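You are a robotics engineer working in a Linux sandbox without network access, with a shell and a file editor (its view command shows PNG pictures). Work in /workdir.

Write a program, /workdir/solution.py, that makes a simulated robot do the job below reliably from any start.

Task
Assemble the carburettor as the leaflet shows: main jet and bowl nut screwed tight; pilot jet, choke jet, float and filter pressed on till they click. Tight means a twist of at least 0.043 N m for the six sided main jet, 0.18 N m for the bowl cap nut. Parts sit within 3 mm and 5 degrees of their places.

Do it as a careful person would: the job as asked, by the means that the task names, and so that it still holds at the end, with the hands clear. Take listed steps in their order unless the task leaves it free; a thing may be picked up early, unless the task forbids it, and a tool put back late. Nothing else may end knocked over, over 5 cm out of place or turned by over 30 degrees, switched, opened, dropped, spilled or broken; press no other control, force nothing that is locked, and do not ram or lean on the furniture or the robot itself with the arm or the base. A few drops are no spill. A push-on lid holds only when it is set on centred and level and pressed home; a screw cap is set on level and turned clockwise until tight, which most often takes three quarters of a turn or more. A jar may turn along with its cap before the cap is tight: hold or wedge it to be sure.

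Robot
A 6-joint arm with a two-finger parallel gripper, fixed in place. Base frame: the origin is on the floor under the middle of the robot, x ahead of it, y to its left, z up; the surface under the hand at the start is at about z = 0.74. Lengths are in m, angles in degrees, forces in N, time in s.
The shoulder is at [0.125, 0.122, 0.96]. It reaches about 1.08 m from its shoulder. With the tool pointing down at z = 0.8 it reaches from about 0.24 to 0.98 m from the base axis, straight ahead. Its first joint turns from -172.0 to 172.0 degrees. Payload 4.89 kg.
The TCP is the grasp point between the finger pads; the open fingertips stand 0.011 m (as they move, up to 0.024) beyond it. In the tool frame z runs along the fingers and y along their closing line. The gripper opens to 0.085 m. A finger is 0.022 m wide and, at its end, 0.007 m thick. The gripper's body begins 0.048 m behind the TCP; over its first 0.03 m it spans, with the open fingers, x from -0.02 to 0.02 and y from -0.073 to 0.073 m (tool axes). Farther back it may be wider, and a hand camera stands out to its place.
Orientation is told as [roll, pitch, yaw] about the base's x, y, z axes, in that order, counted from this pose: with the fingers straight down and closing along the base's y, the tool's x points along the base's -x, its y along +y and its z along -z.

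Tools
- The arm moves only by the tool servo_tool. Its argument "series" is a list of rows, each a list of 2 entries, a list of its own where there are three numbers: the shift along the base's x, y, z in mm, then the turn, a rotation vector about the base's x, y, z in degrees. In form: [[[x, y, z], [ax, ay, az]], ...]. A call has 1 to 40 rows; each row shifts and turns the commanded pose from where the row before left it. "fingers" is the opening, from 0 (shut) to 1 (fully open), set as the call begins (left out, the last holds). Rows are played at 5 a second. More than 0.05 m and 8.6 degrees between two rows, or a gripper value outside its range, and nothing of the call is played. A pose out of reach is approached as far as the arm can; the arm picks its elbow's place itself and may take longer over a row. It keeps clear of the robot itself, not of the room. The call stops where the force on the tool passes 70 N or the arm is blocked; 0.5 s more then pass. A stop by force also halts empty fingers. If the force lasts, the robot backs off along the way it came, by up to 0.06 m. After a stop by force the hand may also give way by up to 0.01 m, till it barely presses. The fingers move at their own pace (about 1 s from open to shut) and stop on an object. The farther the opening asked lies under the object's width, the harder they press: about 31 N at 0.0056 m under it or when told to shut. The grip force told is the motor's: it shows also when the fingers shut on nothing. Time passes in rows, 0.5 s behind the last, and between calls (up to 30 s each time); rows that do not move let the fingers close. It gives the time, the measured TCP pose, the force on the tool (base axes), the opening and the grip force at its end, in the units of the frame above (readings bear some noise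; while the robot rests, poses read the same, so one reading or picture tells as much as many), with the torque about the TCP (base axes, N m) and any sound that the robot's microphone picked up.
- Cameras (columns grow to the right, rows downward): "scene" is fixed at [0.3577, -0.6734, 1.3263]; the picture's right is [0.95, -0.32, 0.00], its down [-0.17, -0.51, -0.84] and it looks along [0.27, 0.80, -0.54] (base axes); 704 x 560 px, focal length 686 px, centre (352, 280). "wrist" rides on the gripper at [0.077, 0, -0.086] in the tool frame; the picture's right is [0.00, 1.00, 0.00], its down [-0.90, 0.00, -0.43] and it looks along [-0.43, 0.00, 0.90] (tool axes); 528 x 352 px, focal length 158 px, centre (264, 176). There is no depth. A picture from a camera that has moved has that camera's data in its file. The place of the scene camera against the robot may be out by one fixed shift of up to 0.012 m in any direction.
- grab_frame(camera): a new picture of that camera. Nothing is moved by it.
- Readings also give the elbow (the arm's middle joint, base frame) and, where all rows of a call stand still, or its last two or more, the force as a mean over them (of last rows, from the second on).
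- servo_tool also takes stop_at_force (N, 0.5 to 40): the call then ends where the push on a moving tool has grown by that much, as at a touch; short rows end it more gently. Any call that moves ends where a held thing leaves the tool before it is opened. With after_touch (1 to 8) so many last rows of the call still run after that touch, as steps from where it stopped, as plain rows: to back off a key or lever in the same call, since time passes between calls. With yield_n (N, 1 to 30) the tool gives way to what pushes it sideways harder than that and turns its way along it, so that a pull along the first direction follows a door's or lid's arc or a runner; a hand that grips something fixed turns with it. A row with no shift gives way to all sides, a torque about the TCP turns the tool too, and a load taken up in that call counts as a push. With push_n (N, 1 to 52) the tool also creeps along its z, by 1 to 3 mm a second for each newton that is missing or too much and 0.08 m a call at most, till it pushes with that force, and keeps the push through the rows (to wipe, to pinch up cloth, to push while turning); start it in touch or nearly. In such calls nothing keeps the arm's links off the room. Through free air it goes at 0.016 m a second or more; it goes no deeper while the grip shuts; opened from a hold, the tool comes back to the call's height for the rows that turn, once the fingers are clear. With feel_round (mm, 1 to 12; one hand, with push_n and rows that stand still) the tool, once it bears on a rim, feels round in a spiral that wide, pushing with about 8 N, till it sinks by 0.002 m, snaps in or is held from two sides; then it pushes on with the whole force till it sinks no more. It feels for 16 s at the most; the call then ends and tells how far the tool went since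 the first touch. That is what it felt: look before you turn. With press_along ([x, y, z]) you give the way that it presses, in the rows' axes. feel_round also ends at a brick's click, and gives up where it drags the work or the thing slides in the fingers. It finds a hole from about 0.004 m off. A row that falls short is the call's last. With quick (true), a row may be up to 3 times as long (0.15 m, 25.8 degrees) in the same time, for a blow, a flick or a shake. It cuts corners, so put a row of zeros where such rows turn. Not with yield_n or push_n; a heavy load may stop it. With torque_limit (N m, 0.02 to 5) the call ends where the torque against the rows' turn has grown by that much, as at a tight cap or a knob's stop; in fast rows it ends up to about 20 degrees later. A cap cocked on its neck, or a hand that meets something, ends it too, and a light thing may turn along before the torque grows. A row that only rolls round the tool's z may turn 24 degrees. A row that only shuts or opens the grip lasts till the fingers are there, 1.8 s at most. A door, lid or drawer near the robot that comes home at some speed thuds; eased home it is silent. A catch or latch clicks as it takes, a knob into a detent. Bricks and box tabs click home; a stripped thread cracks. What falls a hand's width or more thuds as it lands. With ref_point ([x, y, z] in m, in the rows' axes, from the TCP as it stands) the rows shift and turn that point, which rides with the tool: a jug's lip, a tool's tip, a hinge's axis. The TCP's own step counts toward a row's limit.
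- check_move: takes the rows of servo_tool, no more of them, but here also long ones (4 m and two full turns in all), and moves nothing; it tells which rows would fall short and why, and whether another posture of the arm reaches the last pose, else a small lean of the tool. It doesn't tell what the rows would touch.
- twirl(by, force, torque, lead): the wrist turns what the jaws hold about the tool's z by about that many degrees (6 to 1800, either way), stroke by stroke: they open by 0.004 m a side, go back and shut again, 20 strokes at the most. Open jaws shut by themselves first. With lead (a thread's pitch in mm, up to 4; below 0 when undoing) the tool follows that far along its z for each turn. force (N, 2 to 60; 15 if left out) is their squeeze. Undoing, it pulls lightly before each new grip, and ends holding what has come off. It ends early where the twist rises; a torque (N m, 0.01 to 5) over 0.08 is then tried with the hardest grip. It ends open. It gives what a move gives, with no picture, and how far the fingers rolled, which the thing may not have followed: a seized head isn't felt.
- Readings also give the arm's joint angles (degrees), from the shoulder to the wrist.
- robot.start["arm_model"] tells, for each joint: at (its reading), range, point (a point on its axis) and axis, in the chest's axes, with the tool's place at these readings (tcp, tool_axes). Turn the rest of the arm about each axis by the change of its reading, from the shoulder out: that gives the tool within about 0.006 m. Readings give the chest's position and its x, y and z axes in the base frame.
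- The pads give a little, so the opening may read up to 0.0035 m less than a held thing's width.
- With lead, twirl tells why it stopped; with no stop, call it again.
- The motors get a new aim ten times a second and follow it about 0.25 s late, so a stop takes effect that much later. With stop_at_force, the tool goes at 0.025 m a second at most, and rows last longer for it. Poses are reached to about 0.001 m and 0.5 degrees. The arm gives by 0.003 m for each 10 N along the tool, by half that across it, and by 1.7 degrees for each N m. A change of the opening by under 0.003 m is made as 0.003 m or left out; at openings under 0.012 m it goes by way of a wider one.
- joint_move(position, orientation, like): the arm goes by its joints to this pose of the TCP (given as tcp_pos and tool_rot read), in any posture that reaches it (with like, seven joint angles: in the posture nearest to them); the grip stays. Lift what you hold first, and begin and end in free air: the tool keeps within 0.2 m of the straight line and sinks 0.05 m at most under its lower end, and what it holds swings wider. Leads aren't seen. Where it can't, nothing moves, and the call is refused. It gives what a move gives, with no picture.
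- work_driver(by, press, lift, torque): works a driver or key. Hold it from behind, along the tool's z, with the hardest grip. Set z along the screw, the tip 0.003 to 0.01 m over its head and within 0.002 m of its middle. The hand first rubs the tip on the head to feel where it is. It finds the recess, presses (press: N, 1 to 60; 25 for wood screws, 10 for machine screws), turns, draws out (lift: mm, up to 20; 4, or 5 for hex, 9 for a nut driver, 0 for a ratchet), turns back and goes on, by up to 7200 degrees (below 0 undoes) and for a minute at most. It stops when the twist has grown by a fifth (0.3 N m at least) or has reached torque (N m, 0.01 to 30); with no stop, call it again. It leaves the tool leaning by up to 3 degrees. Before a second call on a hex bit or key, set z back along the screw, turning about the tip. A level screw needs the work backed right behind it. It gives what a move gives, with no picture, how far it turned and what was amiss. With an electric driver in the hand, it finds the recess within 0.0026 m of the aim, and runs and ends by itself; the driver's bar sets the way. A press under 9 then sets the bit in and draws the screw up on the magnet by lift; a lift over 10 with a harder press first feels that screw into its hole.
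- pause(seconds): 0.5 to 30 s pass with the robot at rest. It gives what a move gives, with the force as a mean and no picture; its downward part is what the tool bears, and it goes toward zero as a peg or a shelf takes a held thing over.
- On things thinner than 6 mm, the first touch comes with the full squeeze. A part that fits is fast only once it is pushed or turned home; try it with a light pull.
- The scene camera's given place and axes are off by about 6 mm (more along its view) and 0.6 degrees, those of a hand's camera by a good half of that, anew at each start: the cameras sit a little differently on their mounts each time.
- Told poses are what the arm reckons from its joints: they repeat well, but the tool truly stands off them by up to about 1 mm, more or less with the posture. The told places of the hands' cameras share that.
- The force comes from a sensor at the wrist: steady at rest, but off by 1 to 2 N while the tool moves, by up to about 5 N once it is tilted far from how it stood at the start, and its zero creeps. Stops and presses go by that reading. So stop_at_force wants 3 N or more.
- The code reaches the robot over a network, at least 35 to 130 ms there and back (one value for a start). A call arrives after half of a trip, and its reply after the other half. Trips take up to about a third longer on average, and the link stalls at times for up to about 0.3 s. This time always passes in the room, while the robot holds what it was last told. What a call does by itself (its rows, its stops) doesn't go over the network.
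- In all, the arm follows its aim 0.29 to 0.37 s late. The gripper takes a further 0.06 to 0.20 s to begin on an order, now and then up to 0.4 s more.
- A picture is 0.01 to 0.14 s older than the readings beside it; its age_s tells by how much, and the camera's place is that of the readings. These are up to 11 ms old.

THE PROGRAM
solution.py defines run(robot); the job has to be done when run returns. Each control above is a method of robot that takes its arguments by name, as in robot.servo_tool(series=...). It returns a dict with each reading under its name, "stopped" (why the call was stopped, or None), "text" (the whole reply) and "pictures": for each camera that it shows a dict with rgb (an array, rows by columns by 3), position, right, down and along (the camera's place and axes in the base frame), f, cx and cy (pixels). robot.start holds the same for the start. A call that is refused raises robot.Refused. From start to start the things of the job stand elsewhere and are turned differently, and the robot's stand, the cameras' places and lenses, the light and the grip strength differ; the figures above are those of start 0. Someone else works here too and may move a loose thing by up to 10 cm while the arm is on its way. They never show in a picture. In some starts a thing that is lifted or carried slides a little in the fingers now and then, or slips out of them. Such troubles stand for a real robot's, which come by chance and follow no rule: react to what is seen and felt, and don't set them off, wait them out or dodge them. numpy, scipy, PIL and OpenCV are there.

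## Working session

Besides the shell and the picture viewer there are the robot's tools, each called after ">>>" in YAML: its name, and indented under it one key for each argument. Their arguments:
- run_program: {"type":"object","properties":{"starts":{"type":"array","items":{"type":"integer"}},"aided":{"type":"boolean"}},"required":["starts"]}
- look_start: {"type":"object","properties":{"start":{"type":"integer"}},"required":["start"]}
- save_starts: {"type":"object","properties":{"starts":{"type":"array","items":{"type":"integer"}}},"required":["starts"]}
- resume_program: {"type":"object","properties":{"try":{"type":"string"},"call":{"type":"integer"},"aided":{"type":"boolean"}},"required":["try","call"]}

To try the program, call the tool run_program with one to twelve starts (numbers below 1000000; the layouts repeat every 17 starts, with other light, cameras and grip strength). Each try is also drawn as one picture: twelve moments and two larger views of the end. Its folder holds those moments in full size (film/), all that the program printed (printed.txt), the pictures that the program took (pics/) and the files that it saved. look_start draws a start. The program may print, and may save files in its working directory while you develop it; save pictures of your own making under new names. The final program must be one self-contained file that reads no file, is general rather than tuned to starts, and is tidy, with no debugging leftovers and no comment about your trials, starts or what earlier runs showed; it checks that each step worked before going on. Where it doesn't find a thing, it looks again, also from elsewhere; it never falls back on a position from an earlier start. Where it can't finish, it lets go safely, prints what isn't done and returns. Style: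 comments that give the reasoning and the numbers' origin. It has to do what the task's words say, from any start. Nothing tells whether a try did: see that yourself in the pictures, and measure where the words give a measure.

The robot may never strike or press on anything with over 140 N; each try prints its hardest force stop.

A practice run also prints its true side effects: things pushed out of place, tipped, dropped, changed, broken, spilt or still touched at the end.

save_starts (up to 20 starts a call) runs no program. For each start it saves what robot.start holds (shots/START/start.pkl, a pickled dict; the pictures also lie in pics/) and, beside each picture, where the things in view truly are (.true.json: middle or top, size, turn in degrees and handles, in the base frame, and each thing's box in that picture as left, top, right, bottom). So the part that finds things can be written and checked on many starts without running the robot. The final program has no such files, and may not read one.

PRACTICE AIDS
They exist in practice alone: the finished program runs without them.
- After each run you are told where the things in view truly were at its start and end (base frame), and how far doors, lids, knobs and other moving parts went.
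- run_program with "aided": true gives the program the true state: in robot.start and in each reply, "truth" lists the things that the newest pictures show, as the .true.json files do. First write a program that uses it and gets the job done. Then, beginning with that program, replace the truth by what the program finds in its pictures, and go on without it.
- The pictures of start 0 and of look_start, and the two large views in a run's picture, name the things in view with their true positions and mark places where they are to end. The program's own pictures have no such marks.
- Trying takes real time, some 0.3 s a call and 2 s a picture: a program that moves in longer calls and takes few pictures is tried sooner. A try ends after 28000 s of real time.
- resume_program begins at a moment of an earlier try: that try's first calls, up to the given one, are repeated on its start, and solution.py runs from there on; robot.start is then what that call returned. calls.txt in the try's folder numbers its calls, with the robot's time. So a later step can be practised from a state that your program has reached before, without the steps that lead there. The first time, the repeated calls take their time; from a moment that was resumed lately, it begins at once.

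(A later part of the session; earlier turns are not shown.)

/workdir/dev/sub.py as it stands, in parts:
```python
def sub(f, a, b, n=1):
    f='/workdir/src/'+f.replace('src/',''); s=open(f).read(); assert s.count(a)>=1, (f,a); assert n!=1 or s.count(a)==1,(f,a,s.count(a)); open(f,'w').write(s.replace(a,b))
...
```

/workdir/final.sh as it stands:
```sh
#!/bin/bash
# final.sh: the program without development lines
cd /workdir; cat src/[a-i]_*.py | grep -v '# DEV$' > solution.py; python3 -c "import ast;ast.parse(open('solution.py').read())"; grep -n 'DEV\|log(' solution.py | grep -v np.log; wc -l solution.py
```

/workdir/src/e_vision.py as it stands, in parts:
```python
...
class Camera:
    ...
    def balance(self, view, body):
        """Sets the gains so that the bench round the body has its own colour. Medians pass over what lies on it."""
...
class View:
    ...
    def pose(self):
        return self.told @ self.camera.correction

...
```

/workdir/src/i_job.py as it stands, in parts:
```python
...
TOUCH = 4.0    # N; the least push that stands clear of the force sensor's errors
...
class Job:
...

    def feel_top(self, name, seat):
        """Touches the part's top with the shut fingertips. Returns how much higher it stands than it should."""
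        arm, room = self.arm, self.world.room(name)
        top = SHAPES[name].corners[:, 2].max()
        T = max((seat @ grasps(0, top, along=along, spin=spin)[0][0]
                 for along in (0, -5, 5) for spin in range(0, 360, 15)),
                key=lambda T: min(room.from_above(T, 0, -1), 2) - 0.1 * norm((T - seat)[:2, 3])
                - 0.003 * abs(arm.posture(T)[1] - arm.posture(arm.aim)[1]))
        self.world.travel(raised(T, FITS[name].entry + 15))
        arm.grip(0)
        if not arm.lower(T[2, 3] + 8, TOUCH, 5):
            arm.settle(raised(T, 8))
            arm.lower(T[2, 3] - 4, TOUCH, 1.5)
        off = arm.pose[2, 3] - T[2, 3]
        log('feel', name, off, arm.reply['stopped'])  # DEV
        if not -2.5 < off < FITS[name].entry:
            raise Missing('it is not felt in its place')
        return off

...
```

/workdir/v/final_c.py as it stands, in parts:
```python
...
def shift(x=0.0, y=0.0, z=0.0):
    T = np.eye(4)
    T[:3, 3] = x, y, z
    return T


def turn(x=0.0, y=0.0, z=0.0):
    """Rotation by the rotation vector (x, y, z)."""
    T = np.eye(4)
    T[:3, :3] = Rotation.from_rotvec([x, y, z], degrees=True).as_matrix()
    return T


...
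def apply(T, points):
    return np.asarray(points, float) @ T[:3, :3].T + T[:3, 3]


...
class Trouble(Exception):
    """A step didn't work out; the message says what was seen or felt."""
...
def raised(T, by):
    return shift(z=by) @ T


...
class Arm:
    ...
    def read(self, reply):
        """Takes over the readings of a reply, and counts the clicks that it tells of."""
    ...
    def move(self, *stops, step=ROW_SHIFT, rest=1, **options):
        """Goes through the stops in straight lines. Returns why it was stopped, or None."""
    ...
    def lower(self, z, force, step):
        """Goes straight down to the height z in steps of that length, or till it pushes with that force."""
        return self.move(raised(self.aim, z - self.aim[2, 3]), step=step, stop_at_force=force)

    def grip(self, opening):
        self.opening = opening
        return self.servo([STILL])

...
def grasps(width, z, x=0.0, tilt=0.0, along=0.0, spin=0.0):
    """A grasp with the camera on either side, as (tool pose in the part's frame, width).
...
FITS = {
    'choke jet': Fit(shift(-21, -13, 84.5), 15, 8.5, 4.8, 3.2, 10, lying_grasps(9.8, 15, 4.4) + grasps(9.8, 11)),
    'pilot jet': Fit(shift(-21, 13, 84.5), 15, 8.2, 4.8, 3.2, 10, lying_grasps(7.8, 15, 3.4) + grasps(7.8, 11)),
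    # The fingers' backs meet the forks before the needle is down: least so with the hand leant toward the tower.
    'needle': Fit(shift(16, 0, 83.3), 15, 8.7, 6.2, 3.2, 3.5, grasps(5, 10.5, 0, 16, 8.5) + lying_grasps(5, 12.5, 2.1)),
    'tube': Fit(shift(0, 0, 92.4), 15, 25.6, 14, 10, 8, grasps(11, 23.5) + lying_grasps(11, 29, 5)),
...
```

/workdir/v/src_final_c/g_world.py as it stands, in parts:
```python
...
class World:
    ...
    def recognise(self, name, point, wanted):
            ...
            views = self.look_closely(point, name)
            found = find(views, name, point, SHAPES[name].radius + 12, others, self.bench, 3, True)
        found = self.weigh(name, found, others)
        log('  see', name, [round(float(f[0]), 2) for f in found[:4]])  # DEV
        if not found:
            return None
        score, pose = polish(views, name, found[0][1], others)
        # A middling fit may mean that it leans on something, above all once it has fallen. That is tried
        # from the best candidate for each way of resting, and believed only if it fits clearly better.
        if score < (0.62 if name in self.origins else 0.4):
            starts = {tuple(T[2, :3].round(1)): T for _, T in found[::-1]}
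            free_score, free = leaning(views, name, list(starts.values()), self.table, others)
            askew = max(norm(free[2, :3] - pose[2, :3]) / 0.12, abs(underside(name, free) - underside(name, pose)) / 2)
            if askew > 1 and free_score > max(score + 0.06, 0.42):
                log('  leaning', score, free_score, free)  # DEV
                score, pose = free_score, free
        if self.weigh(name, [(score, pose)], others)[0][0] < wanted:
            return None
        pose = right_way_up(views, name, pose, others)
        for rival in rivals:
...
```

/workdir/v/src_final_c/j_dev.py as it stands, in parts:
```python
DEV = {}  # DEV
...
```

```bash
cd /workdir; grep -v LAG runs/075_start205/log.txt | cut -c1-150 | awk '{$1=$1};1' | head -90
```

```text
388 p4 see needle [0.2, 0.2, 0.19, 0.16]
420 p8 see needle [0.25, 0.24, 0.24, 0.24]
435 p10 see needle [0.36, 0.35, 0.27, 0.23]
464 p14 see needle [0.26, 0.23, 0.22, 0.21]
526 p24 see needle [0.27, 0.26, 0.26, 0.25]
536 p26 see needle [0.2, 0.17, 0.13, 0.12]
550 p28 see needle [0.53, 0.48, 0.28, 0.11]
550 p28 leaning 0.53 0.62 <739.2,51.8,739.8|-52.2,-38.2,-107.5>
550 p28 plan needle <39.2,-8.8,-0.6|-52.4,-38.0,-107.8> None TRUE 2.3,1.4,4.7 tilt 90
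550 p28 TROUBLE needle the hand has no room to take it
587 p30 see needle [0.49, 0.46, 0.27, 0.15]
587 p30 leaning 0.50 0.60 <739.6,51.7,741.9|-56.2,-44.1,-106.6>
587 p30 plan needle <39.5,-8.9,1.5|-56.5,-43.9,-107.0> None TRUE 1.9,1.1,3.2 tilt 90
587 p30 TROUBLE needle the hand has no room to take it
625 p32 see needle [0.49, 0.49, 0.47, 0.47]
625 p32 leaning 0.51 0.59 <741.2,50.0,744.0|-54.8,-65.8,-103.6>
625 p32 plan needle <41.1,-10.6,3.6|-55.1,-65.7,-104.0> None TRUE 1.4,1.8,2.6 tilt 90
625 p32 TROUBLE needle the hand has no room to take it
700 p38 see needle [0.48, 0.34, 0.32, 0.32]
700 p38 plan needle <14.1,-249.7,2.5|69.8,-69.0,69.8> None TRUE 27.9,256.1,6.1 tilt 90
725 p38 nudge down needle <-0.8,0.2,1.2|0.0,0.2,-0.3> None
727 p38 drawn needle <4.4,-7.8,0.7|0.0,0.2,-0.3> 0.3,0.1,-0.4 None
736 p40 see needle [0.22, 0.21, 0.2, 0.18]
759 p44 see needle [0.36, 0.28, 0.24, 0.24]
771 p46 see needle []
777 p48 see needle [0.24, 0.21, 0.2, 0.17]
802 p52 see needle [0.21, 0.2, 0.19, 0.19]
812 p54 see needle [0.32, 0.31, 0.29, 0.23]
824 p56 see needle [0.22, 0.21, 0.21, 0.15]
842 p60 see needle [0.25, 0.24, 0.23, 0.2]
842 p60 leaning 0.25 0.53 <701.8,62.0,812.0|3.9,-23.8,-20.0>
842 p60 plan needle <1.8,1.7,71.6|3.8,-23.8,-20.4> None TRUE 45.4,-3.1,-70.1 tilt 90
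842 p60 TROUBLE needle the hand has no room to take it
892 p64 see needle [0.24, 0.24, 0.22, 0.21]
892 p64 leaning 0.24 0.42 <721.1,42.9,827.0|-150.9,-50.2,-74.8>
892 p64 plan needle <20.9,-17.5,86.5|-151.2,-49.6,-74.9> None TRUE 17.4,13.7,-73.0 tilt 90
935 p64 nudge down needle <0.2,-0.3,0.1|-0.1,-0.4,-0.0> None
937 p64 drawn needle <-7.2,4.6,1.0|-0.1,-0.4,-0.0> 0.9,0.1,-0.4 None
959 p66 see needle []
988 p70 see needle [0.31, 0.23, 0.23, 0.21]
1006 p72 see needle [0.12, 0.1, 0.09, 0.09]
1038 p76 see needle [0.25, 0.24, 0.24, 0.22]
1051 p78 see needle []
1071 p82 see needle [0.25, 0.25, 0.22, 0.22]
1138 p92 see needle [0.28, 0.27, 0.26, 0.24]
1146 p94 see needle [0.25, 0.19, 0.19, 0.18]
1188 p104 see needle [0.29, 0.26, 0.26, 0.26]
1188 p104 plan needle <54.0,-294.4,2.5|-126.0,-2.8,-126.0> None TRUE -19.9,292.4,6.1 tilt 90
1205 p104 nudge down needle <-0.2,0.4,1.3|0.0,0.1,-0.2> None
1208 p104 drawn needle <-7.5,-4.3,1.2|0.0,0.2,-0.2> 0.6,0.0,-0.6 None
1215 p106 see needle [0.19, 0.19, 0.19, 0.18]
1240 p110 see needle [0.27, 0.27, 0.27, 0.2]
1270 p114 see needle [0.2, 0.19, 0.18, 0.18]
1280 p116 see needle [0.27, 0.25, 0.19, 0.18]
1290 p118 see needle [0.19, 0.19, 0.19, 0.18]
1308 p122 see needle [0.26, 0.24, 0.23, 0.22]
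1308 p122 leaning 0.26 0.50 <700.2,61.7,812.2|-0.9,-19.3,0.8>
1308 p122 plan needle <0.2,1.4,71.8|-1.0,-19.3,0.4> None TRUE 46.4,-2.8,-70.5 tilt 90
1308 p122 TROUBLE needle the hand has no room to take it
1357 p126 see needle [0.21, 0.21, 0.21, 0.2]
1357 p126 leaning 0.21 0.45 <722.8,83.5,816.3|33.9,2.0,35.7>
1357 p126 plan needle <22.9,23.1,75.9|33.9,1.9,35.3> None TRUE 19.6,-20.6,-73.8 tilt 90
1395 p126 nudge down needle <0.1,0.6,0.1|-0.1,0.0,-0.0> None
1398 p126 drawn needle <-8.3,4.5,0.3|-0.1,0.0,-0.0> 1.1,-0.8,-0.5 None
1420 p130 see needle [0.24, 0.22, 0.22, 0.2]
1420 p130 leaning 0.24 0.48 <699.2,60.8,811.1|-14.4,-4.7,0.1>
1420 p130 plan needle <-0.8,0.5,70.7|-14.4,-4.7,-0.4> None TRUE 45.4,-3.7,-69.6 tilt 90
1420 p130 TROUBLE needle the hand has no room to take it
1500 p136 see needle [0.23, 0.1, 0.1, 0.1]
1542 p146 see needle [0.25, 0.25, 0.25, 0.24]
1563 p148 see needle [0.53, 0.49, 0.27, 0.15]
1563 p148 plan needle <44.3,-9.3,8.5|-67.2,-70.6,-67.2> None TRUE 0.0,-0.0,0.1 tilt 90
1563 p148 detour <739.0,192.8,742.9|-69.3,-69.3,-69.3>
1600 p149 last look needle 0.42 TRUE 0.0,-0.0,0.1 tilt 90
1611 p149 felt -0.62
1611 p149 at part <-0.6,-0.3,0.4|0.1,0.2,0.2> the force on the tool
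1613 p149 grip needle 15.60 27.60
1615 p150 lifted TRUE -0.5,0.2,0.8 tilt 89
1622 p150 laid needle -0.62
1631 p152 see needle [0.62, 0.62, 0.41, 0.41]
1631 p152 plan needle <38.4,132.1,2.5|-71.5,-67.8,-71.5> None TRUE 0.2,0.6,-0.9 tilt 90
1631 p152 detour <758.7,240.7,740.4|-0.0,-0.0,-165.0>
1650 p153 last look needle 0.58 TRUE 0.2,0.6,-0.9 tilt 90
1655 p153 felt -0.56
1655 p153 at part <-0.4,-0.1,0.1|-0.0,-0.1,-0.2> the force on the tool
1657 p153 grip needle 4.80 25.50
1659 p154 lifted TRUE 0.0,-0.6,-0.2 tilt 90
1670 p154 laid needle -0.05
1679 p156 see needle [0.65, 0.65, 0.28, 0.28]
1679 p156 plan needle <60.7,179.9,0.0|0.0,-0.0,-0.4> (np.float64(2.9), 1) TRUE -0.3,0.4,-0.2 tilt 0
```

```bash
cd /workdir && grep -h -A1 '  leaning' runs/0[4-7]*/log.txt | grep 'plan needle' | sed 's/.*TRUE/TRUE/' | tr '\n' ';'; echo; tail -12 runs/075_start205/log.txt | cut -c1-140; cat > /tmp/e6.py <<'EOF'
exec(open('dev/sub.py').read())
sub('src/g_world.py', """        # from the best candidate for each way of resting, and believed only if it fits clearly better.
        if score < (0.62 if name in self.origins else 0.4):
""", """        # from the best candidate for each way of resting, and believed only if it fits clearly better.
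        # The needle is too plain for it: set free, it fits any short streak.
        if name != 'needle' and score < (0.62 if name in self.origins else 0.4):
""")
EOF
python3 /tmp/e6.py; cat > dev/p2.py <<'EOF'
def experiment(job):  # DEV
    global polish  # DEV
    job.world.camera.balance(job.world.first_views[1], job.world.body)  # DEV
    job.world.poses['tube'] = job.world.body @ FITS['tube'].seat; job.world.fitted.add('tube')  # DEV
    real, count = polish, [0]  # DEV
    def flipped(views, name, pose, others):  # DEV
        s, P = real(views, name, pose, others)  # DEV
        if name == 'main jet' and not count[0] and abs(P[2, 2]) < 0.5:  # DEV
            h = apply(P, np.array([0, 0, 8.65])); F = shift(*h) @ turn(z=180) @ shift(*-h) @ P  # DEV
            return max(s, 0.63), F  # DEV
        return s, P  # DEV
    polish = flipped  # DEV
    screw = job.screw  # DEV
    def once(name, seat): count[0] = 1; return screw(name, seat)  # DEV
    job.screw = once  # DEV
    fit = job.fit  # DEV
    job.fit = lambda name, patience=4: name == 'main jet' and fit(name, 4)  # DEV
EOF
echo 073_start202 > dev/resume.txt; ./build.sh src/[a-j]_*.py dev/p2.py; sed -n 50,66p runs/073_start202/log.txt | cut -c1-120; sed -n 158,178p runs/073_start202/calls.txt | tr '\n' ';'
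```

```text
2169 p256 plan needle <63.0,-273.5,7.3|79.4,-73.4,60.5> None ;TRUE -28.6,-153.9,84.8 tilt 90;TRUE 20.8,-22.8,-72.2 tilt 90;TRUE 2.3,1.4,4.7 tilt 90;TRUE 1.9,1.1,3.2 tilt 90;TRUE 1.4,1.8,2.6 tilt 90;TRUE 45.4,-3.1,-70.1 tilt 90;TRUE 17.4,13.7,-73.0 tilt 90;TRUE 46.4,-2.8,-70.5 tilt 90;TRUE 19.6,-20.6,-73.8 tilt 90;TRUE 45.4,-3.7,-69.6 tilt 90;
1679 p156   see needle [0.65, 0.65, 0.28, 0.28]
1679 p156 plan needle <60.7,179.9,0.0|0.0,-0.0,-0.4> (np.float64(2.9), 1) TRUE -0.3,0.4,-0.2 tilt 0
1686 p157 last look needle 0.64 TRUE -0.3,0.4,-0.2 tilt 0
1699 p157 at part <0.5,-0.8,-0.5|-0.2,-0.2,0.2> None
1700 p157 grip needle 4.80 25.40
1702 p158 lifted TRUE 0.1,0.6,-0.3 tilt 3
1708 p159 hover needle body <-0.0,0.0,0.1|-0.0,0.0,0.1> TRUE 0.0,0.2,-0.8 tilt 3
1714 p159 aimed <-0.0,0.0,11.3|0.0,0.7,-0.4>
1717 p159 offer needle 0.00 0 <-0.4,0.0,2.9|0.0,0.7,-0.4> 0.8,0.0,0.4 None
1730 p159 feel needle 0.01  the force on the tool
1735 p160 LEAN 0.2,0.5 0.56 TRUE -0.0,0.6,0.5 tilt 0
1735 p160 done needle
 304 p36 grip tube 10.70 27.40
 307 p37 lifted TRUE -0.2,-0.6,-0.0 tilt 2
 311 p38 hover tube body <0.1,0.0,-0.1|-0.0,-0.0,0.0> TRUE -0.1,-0.9,0.2 tilt 2
 320 p38 aimed <-0.7,0.4,29.0|-0.4,0.2,0.3>
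 325 p38 offer tube 0.00 0 <-0.1,0.4,3.9|-0.1,0.4,0.3> 0.7,0.5,0.7 None
 330 p38 hemmed True
 340 p38 feel tube 0.24  the force on the tool
 342 p38 done tube
 348 p40   see main jet [0.72, 0.55, 0.54, 0.53]
 348 p40 plan main jet <-128.9,-44.2,4.5|124.2,-6.5,124.2> None TRUE 0.1,-0.5,-0.6 tilt 90
 348 p40 detour <482.7,-24.2,744.6|46.7,-80.9,46.7>
 361 p41 last look main jet 0.73 TRUE 0.1,-0.5,-0.6 tilt 90
 365 p41 felt -0.27
 365 p41 at part <0.6,0.3,0.4|-0.0,-0.1,-0.2>  the force on the tool
 367 p41 grip main jet 10.50 28.30
 369 p42 lifted TRUE 0.3,-0.0,-0.2 tilt 90
 377 p42 laid main jet -0.38
158 309.9 s servo_tool;159 311.1 s servo_tool;160 311.2 s grab_frame;161 312.6 s servo_tool;162 313.9 s servo_tool;163 315.1 s servo_tool;164 316.3 s servo_tool;165 317.6 s servo_tool;166 318.8 s servo_tool;167 320.2 s servo_tool;168 325.2 s servo_tool;169 326.2 s servo_tool;170 327.4 s servo_tool;171 328.9 s servo_tool;172 330.4 s servo_tool;173 331.4 s servo_tool;174 332.9 s servo_tool;175 334.6 s servo_tool;176 335.8 s servo_tool;177 338.1 s servo_tool;178 340.3 s servo_tool;
```

>>> resume_program:
  try: "073_start202"
  call: 179
  aided: true

```text
start 202: the program ran to its end; ended at 646 s after 127 calls; force stops 0; side effects: none; picture: runs/076_start202/film.png
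truly, at the start (base frame, m): float needle middle [0.637, 0.29, 0.748], turned -33.0 degrees; emulsion tube middle [0.508, -0.019, 0.756], turned 170.0 degrees; bowl gasket middle [0.527, -0.16, 0.755], turned -83.0 degrees; drilled float bowl middle [0.623, -0.116, 0.756], turned -62.0 degrees; fibre washer middle [0.54, 0.116, 0.758], turned -90.0 degrees; pilot jet middle [0.523, 0.041, 0.744], turned -90.0 degrees; choke jet middle [0.414, -0.022, 0.745], turned 158.0 degrees; six sided main jet middle [0.477, -0.035, 0.744], turned 174.0 degrees; twin float middle [0.659, 0.133, 0.749], turned 148.0 degrees; bowl cap nut middle [0.51, -0.339, 0.751], turned -72.0 degrees; fuel filter middle [0.706, -0.037, 0.751], turned 102.0 degrees; jet block middle [0.515, 0.161, 0.748], turned -90.0 degrees; carburettor leaflet middle [0.852, 0.061, 0.873], turned -89.0 degrees; ribbed board middle [0.527, -0.16, 0.747], turned -83.0 degrees
truly, at the end (base frame, m): emulsion tube middle [0.6, 0.01, 0.849], turned 168.0 degrees; bowl gasket middle [0.527, -0.16, 0.755], turned -83.0 degrees; drilled float bowl middle [0.623, -0.116, 0.756], turned -62.0 degrees; fibre washer middle [0.54, 0.116, 0.758], turned -90.0 degrees; pilot jet middle [0.579, 0.023, 0.835], turned 75.0 degrees; choke jet middle [0.579, -0.003, 0.835], turned 164.0 degrees; six sided main jet middle [0.6, 0.011, 0.871], turned -14.0 degrees; twin float middle [0.659, 0.133, 0.749], turned 148.0 degrees; bowl cap nut middle [0.51, -0.339, 0.751], turned -72.0 degrees; fuel filter middle [0.706, -0.037, 0.751], turned 102.0 degrees; jet block middle [0.515, 0.161, 0.748], turned -90.0 degrees; carburettor leaflet middle [0.852, 0.061, 0.873], turned -89.0 degrees; ribbed board middle [0.527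, -0.16, 0.747], turned -83.0 degrees; peg block middle [0.64, -0.26, 0.748], turned -90.0 degrees
main jet: it is not felt in its place
main jet: it was not found on the bench
Not fitted: main jet, float, gasket, bowl, washer, nut, filter
```

```bash
cd /workdir; grep -v 'LAG\|at part\|aimed\|felt\|rival' runs/076_start202/log.txt | cut -c1-130 | awk '{$1=$1};1' | head -70
```

```text
349 p2 see main jet [0.74, 0.55, 0.5, 0.5]
349 p2 plan main jet <-111.8,-45.9,4.5|-4.4,-89.9,-4.4> None TRUE -4.6,-0.1,-0.6 tilt 90
349 p2 detour <482.7,-24.2,744.6|46.7,-80.9,46.7>
365 p3 last look main jet 0.61 TRUE -4.6,-0.1,-0.6 tilt 90
372 p3 grip main jet 10.50 27.80
374 p4 lifted TRUE -4.5,-0.3,0.2 tilt 90
381 p4 laid main jet -0.07
390 p6 see main jet [0.72, 0.59, 0.58, 0.57]
390 p6 plan main jet <-116.9,-35.0,4.5|46.5,-81.0,46.5> (np.float64(3.1), 0) TRUE -1.5,-4.9,-0.6 tilt 90
398 p7 last look main jet 0.73 TRUE -1.5,-4.9,-0.6 tilt 90
404 p7 grip main jet 10.50 28.10
406 p8 lifted TRUE -2.7,-4.6,-0.1 tilt 90
414 p9 hover main jet body <0.1,0.2,0.0|-0.0,-0.0,-0.1> TRUE 0.8,-0.6,4.4 tilt 179
418 p9 offer main jet 0.00 0 <0.5,0.7,2.3|0.4,0.1,-0.5> 0.8,2.6,1.6 None
428 p9 feel main jet 4.90 the force on the tool
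465 p17 see main jet [0.19, 0.12, 0.11, 0.11]
558 p35 see main jet []
595 p45 see main jet [0.1, 0.1, 0.09, 0.09]
613 p49 see main jet [0.21, 0.17, 0.17, 0.16]
613 p49 TROUBLE main jet it was not found on the bench
```

```bash
cd /workdir && for f in runs/0[4-7]*/log.txt; do grep -A1 'feel main jet' $f | grep -B1 'twirl' | grep feel | awk '{print $6}'; done | sort -n | awk '{a[NR]=$1} END{print NR; for(i=1;i<=3;i++)printf a[i]" "; print "..",a[int(NR/2)],".."; for(i=NR-9;i<=NR;i++)printf a[i]" "}'; echo; for f in runs/0[4-7]*/log.txt; do grep -H -A1 'feel main jet' $f | grep -B1 'twirl' | grep feel | awk '$7>3.2 || $6>3.2'; done | cut -c1-100 | grep -E 'jet (3\.[2-9]|[4-9])'; sed -n '/def screw/,/def inspect/p' src/i_job.py
```

```text
101
0.17 1.85 1.94 .. 2.58 ..
3.08 3.10 3.10 3.14 3.15 3.18 3.20 3.29 3.36 3.36 
runs/054_start135/log.txt: 481 p52 feel main jet 3.36  the force on the tool
runs/056_start149/log.txt: 596 p59 feel main jet 3.36  the force on the tool
runs/063_start168/log.txt: 412 p44 feel main jet 3.20  the force on the tool
runs/063_start228/log.txt: 414 p44 feel main jet 3.29  the force on the tool
    def screw(self, name, seat):
        """Turns the part clockwise by its flats till the twist has twice in a row reached its mark."""
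        arm, room = self.arm, self.world.room(name)
        flats, tips, start, squeeze, torque, lead = THREADS[name]
        if self.held is None:
            self.feel_top(name, seat)
            arm.move(raised(arm.aim, 15), step=8)
            T = max((raised(seat @ S @ grasps(flats, tips, spin=90)[0][0], start) for S in turns(60)),
                    key=lambda T: min(room(T, flats + 8), 1) - 0.01 * abs(arm.posture(T)[1] + 30))
            arm.opening = flats + 8
            self.world.travel(raised(T, 20))
            arm.settle(raised(T, 10))
            if arm.lower(T[2, 3], TOUCH, 2):
                raise Trouble('the fingers do not fit round it')
        self.held, tight, height = None, 0, arm.pose[2, 3]
        # Both threads are about three turns long.
        for _ in range(5):
            reply = arm.read(arm.robot.twirl(by=480, force=squeeze, torque=torque, lead=lead))
            arm.aim, arm.opening = arm.pose, arm.width
            log('twirl', name, (inv(seat) @ arm.pose)[:3, 3] - (0, 0, fingertip(flats) + tips), reply.get('fingers rolled'), reply['stopped'])  # DEV
            stopped = 'rose to the torque' in (reply['stopped'] or '')
            tight = tight + 1 if stopped and (tight == 0 or reply['fingers rolled'] < 30) else int(stopped)
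            if tight == 2:
                break
        # With no twist after twice as many turns, it may be upside down. If a light pull lifts it, it's taken off.
        if not tight:
            arm.move(raised(arm.aim, height - arm.aim[2, 3]), rest=2)
            arm.grip(0)
            if not arm.move(raised(arm.aim, 10), step=2, stop_at_force=6):
                self.held, self.seated = (name, grasps(flats, tips, spin=90)[0][0], flats), None
                raise Trouble('it does not catch its thread')
            arm.grip(flats + 8)
        arm.move(raised(arm.aim, 25), step=10)
        if tight < 2:
            raise Trouble('it does not come tight')

    def inspect(self, name, seat):
```

```bash
cd /workdir && cat > /tmp/e7.py <<'EOF'
exec(open('dev/sub.py').read())
sub('src/i_job.py', """        # With no twist after twice as many turns, it may be upside down. If a light pull lifts it, it's taken off.
        if not tight:
            arm.move(raised(arm.aim, height - arm.aim[2, 3]), rest=2)
            arm.grip(0)
            if not arm.move(raised(arm.aim, 10), step=2, stop_at_force=6):
                self.held, self.seated = (name, grasps(flats, tips, spin=90)[0][0], flats), None
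                raise Trouble('it does not catch its thread')
            arm.grip(flats + 8)
""", "")
sub('src/i_job.py', """        self.held, tight, height = None, 0, arm.pose[2, 3]
""", """            # Upside down, the main jet stands on the tube's rim, 2 mm higher than in its mouth. It's taken off again.
            if name == 'main jet' and off > start + 1.5:
                arm.lower(T[2, 3] - 2, TOUCH, 1)
                arm.grip(0)
                self.held, self.seated = (name, grasps(flats, tips - 4, spin=90)[0][0], flats), None
                raise Trouble('it stands too high for its thread')
        self.held, tight = None, 0
""")
sub('src/i_job.py', """            self.feel_top(name, seat)
            arm.move(raised(arm.aim, 15), step=8)
""", """            off = self.feel_top(name, seat, 1.5)
            arm.move(raised(arm.aim, 15), step=8)
""")
sub('src/i_job.py', """    def feel_top(self, name, seat):
        \"\"\"Touches the part's top with the shut fingertips. Returns how much higher it stands than it should.\"\"\"
""", """    def feel_top(self, name, seat, spare=0.0):
        \"\"\"Touches the part's top with the shut fingertips. Returns how much higher it stands than it should.

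        That may be no more than the depth of its seat, and `spare`.
        \"\"\"
""")
sub('src/i_job.py', "if not -2.5 < off < FITS[name].entry:", "if not -2.5 < off < FITS[name].entry + spare:")
EOF
python3 /tmp/e7.py; ./build.sh src/[a-j]_*.py dev/p2.py
```

```text
(no output)
```

>>> resume_program:
  try: "073_start202"
  call: 179
  aided: true

```text
start 202: the program ran to its end; ended at 694 s after 124 calls; force stops 0; side effects: none; picture: runs/077_start202/film.png
truly, at the start (base frame, m): float needle middle [0.637, 0.29, 0.748], turned -33.0 degrees; emulsion tube middle [0.508, -0.019, 0.756], turned 170.0 degrees; bowl gasket middle [0.527, -0.16, 0.755], turned -83.0 degrees; drilled float bowl middle [0.623, -0.116, 0.756], turned -62.0 degrees; fibre washer middle [0.54, 0.116, 0.758], turned -90.0 degrees; pilot jet middle [0.523, 0.041, 0.744], turned -90.0 degrees; choke jet middle [0.414, -0.022, 0.745], turned 158.0 degrees; six sided main jet middle [0.477, -0.035, 0.744], turned 174.0 degrees; twin float middle [0.659, 0.133, 0.749], turned 148.0 degrees; bowl cap nut middle [0.51, -0.339, 0.751], turned -72.0 degrees; fuel filter middle [0.706, -0.037, 0.751], turned 102.0 degrees; jet block middle [0.515, 0.161, 0.748], turned -90.0 degrees; carburettor leaflet middle [0.852, 0.061, 0.873], turned -89.0 degrees; ribbed board middle [0.527, -0.16, 0.747], turned -83.0 degrees
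truly, at the end (base frame, m): emulsion tube middle [0.6, 0.01, 0.849], turned 168.0 degrees; bowl gasket middle [0.527, -0.16, 0.755], turned -83.0 degrees; drilled float bowl middle [0.623, -0.116, 0.756], turned -62.0 degrees; fibre washer middle [0.54, 0.116, 0.758], turned -90.0 degrees; pilot jet middle [0.579, 0.023, 0.835], turned 75.0 degrees; choke jet middle [0.579, -0.003, 0.835], turned 164.0 degrees; six sided main jet middle [0.6, 0.01, 0.867], turned -136.0 degrees; twin float middle [0.659, 0.133, 0.749], turned 148.0 degrees; bowl cap nut middle [0.51, -0.339, 0.751], turned -72.0 degrees; fuel filter middle [0.706, -0.037, 0.751], turned 102.0 degrees; carburettor leaflet middle [0.852, 0.061, 0.873], turned -89.0 degrees; jet block middle [0.515, 0.161, 0.748], turned -90.0 degrees; ribbed board middle [0.527, -0.16, 0.747], turned -83.0 degrees; peg block middle [0.64, -0.26, 0.748], turned -90.0 degrees
main jet: it stands too high for its thread
Not fitted: float, gasket, bowl, washer, nut, filter
```

```bash
cd /workdir; grep -v 'LAG\|at part\|aimed\|felt \|rival' runs/077_start202/log.txt | cut -c1-130 | awk '{$1=$1};1' | tail -n +12 | head -60
```

```text
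413 p8 lifted TRUE -2.4,-4.5,0.1 tilt 90
421 p9 hover main jet body <0.0,-0.2,0.0|-0.0,-0.0,-0.0> TRUE -0.0,-0.2,5.1 tilt 180
426 p9 offer main jet 0.00 0 <0.2,0.1,2.4|-0.1,-0.2,-0.4> 0.8,2.4,1.8 None
435 p9 feel main jet 4.93 the force on the tool
445 p9 TROUBLE main jet it stands too high for its thread
455 p9 laid main jet -0.58
466 p11 see main jet [0.72, 0.7, 0.7, 0.59]
466 p11 plan main jet <-121.2,-0.7,12.6|-179.7,-9.8,0.0> None TRUE 0.7,0.4,-0.5 tilt 180
466 p11 detour <459.6,-64.2,750.9|107.1,61.8,-35.7>
502 p12 last look main jet 0.64 TRUE 0.7,0.4,-0.5 tilt 180
512 p12 grip main jet 8.80 28.10
515 p13 lifted TRUE 0.7,-0.5,0.8 tilt 180
525 p13 laid main jet -0.26
536 p15 see main jet [0.72, 0.58, 0.57, 0.57]
536 p15 plan main jet <-137.3,-69.6,4.5|70.2,-68.7,70.2> (np.float64(3.1), 0) TRUE 0.5,-0.5,-0.6 tilt 90
544 p16 last look main jet 0.69 TRUE 0.5,-0.5,-0.6 tilt 90
551 p16 grip main jet 10.50 27.60
553 p17 lifted TRUE 0.1,-0.8,0.5 tilt 90
562 p18 hover main jet body <0.1,-0.0,-0.0|-0.0,0.0,-0.1> TRUE 0.3,-0.3,-0.1 tilt 1
566 p18 offer main jet 0.00 0 <-0.1,0.1,2.7|0.2,0.0,0.1> 1.4,3.2,1.7 the force on the tool
575 p18 feel main jet 2.68 the force on the tool
610 p18 twirl main jet 0.4,0.5,1.8 480.00 None
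648 p18 twirl main jet 0.1,0.6,1.8 480.00 None
663 p18 twirl main jet 0.4,0.7,1.6 79.00 the twist at the wrist rose to the torque asked for
682 p18 twirl main jet 0.4,0.5,2.0 1.00 the twist at the wrist rose to the torque asked for
690 p18 feel main jet 0.28 the force on the tool
692 p18 done main jet
```

```bash
cd /workdir && ./final.sh && awk 'length>120' solution.py; diff v/final_c.py solution.py; python3 -c "import ast;ast.parse(open('solution.py').read())"; cp solution.py v/final_d.py; cp -r src v/src_final_d
```

```text
2304 solution.py
593a594,596
>     # On the red plate it's reddish, but less so than the plate.
>     red, redness = ramp(warm, 0.02, 0.1) * ramp(hue, -11, -16), np.clip(255 * (r - g) / total, 0, 255)
>     plate, plate_redness = (cv2.medianBlur(m.astype(np.uint8), 15) for m in (255 * red, redness))
596c599
<             'red': ramp(warm, 0.02, 0.1) * ramp(hue, -11, -16),
---
>             'red': red,
607,608c610,612
<             'steel': np.maximum(other * plain * ramp(cv2.GaussianBlur(other, (0, 0), 6), 0.95, 0.8),
<                                 streak * np.maximum(1 - other, plain)),
---
>             'steel': np.max([other * plain * ramp(cv2.GaussianBlur(other, (0, 0), 6), 0.95, 0.8),
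>                              streak * np.maximum(1 - other, plain),
>                              plate / 255 * ramp(redness / (plate_redness + 1.0), 0.75, 0.5)], 0),
1113a1118,1123
>     # The main jet's short shank may be too dark to count as brass. So it's tried lying every way round its head.
>     for yaw in range(0, 360, 30) if name == 'main jet' else ():
>         head, lying = shape.solids[1][1].mean(0), turn(z=yaw) @ RESTS[name][0][0]
>         start = shift(*(apply(pose, head) - apply(lying, head))[:2], underside(name, pose)) @ lying
>         start = refine(views, shape, start, (2, 2, 0, 0, 0, 10), (2, 1, 1, 0, 0), others)
>         found.append((likeness(views, shape, start, others) or 0.0, start))
1500c1510,1511
<         if score < (0.62 if name in self.origins else 0.4):
---
>         # The needle is too plain for it: set free, it fits any short streak.
>         if name != 'needle' and score < (0.62 if name in self.origins else 0.4):
2070,2071c2081,2085
<     def feel_top(self, name, seat):
<         """Touches the part's top with the shut fingertips. Returns how much higher it stands than it should."""
---
>     def feel_top(self, name, seat, spare=0.0):
>         """Touches the part's top with the shut fingertips. Returns how much higher it stands than it should.
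> 
>         That may be no more than the depth of its seat, and `spare`.
>         """
2084c2098
<         if not -2.5 < off < FITS[name].entry:
---
>         if not -2.5 < off < FITS[name].entry + spare:
2112c2126
<             self.feel_top(name, seat)
---
>             off = self.feel_top(name, seat, 1.5)
2120a2135,2140
>             # Upside down, the main jet stands on the tube's rim, 2 mm higher than in its mouth. It's taken off again.
>             if name == 'main jet' and off > start + 1.5:
>                 arm.lower(T[2, 3] - 2, TOUCH, 1)
>                 arm.grip(0)
>                 self.held, self.seated = (name, grasps(flats, tips - 4, spin=90)[0][0], flats), None
>                 raise Trouble('it stands too high for its thread')
```

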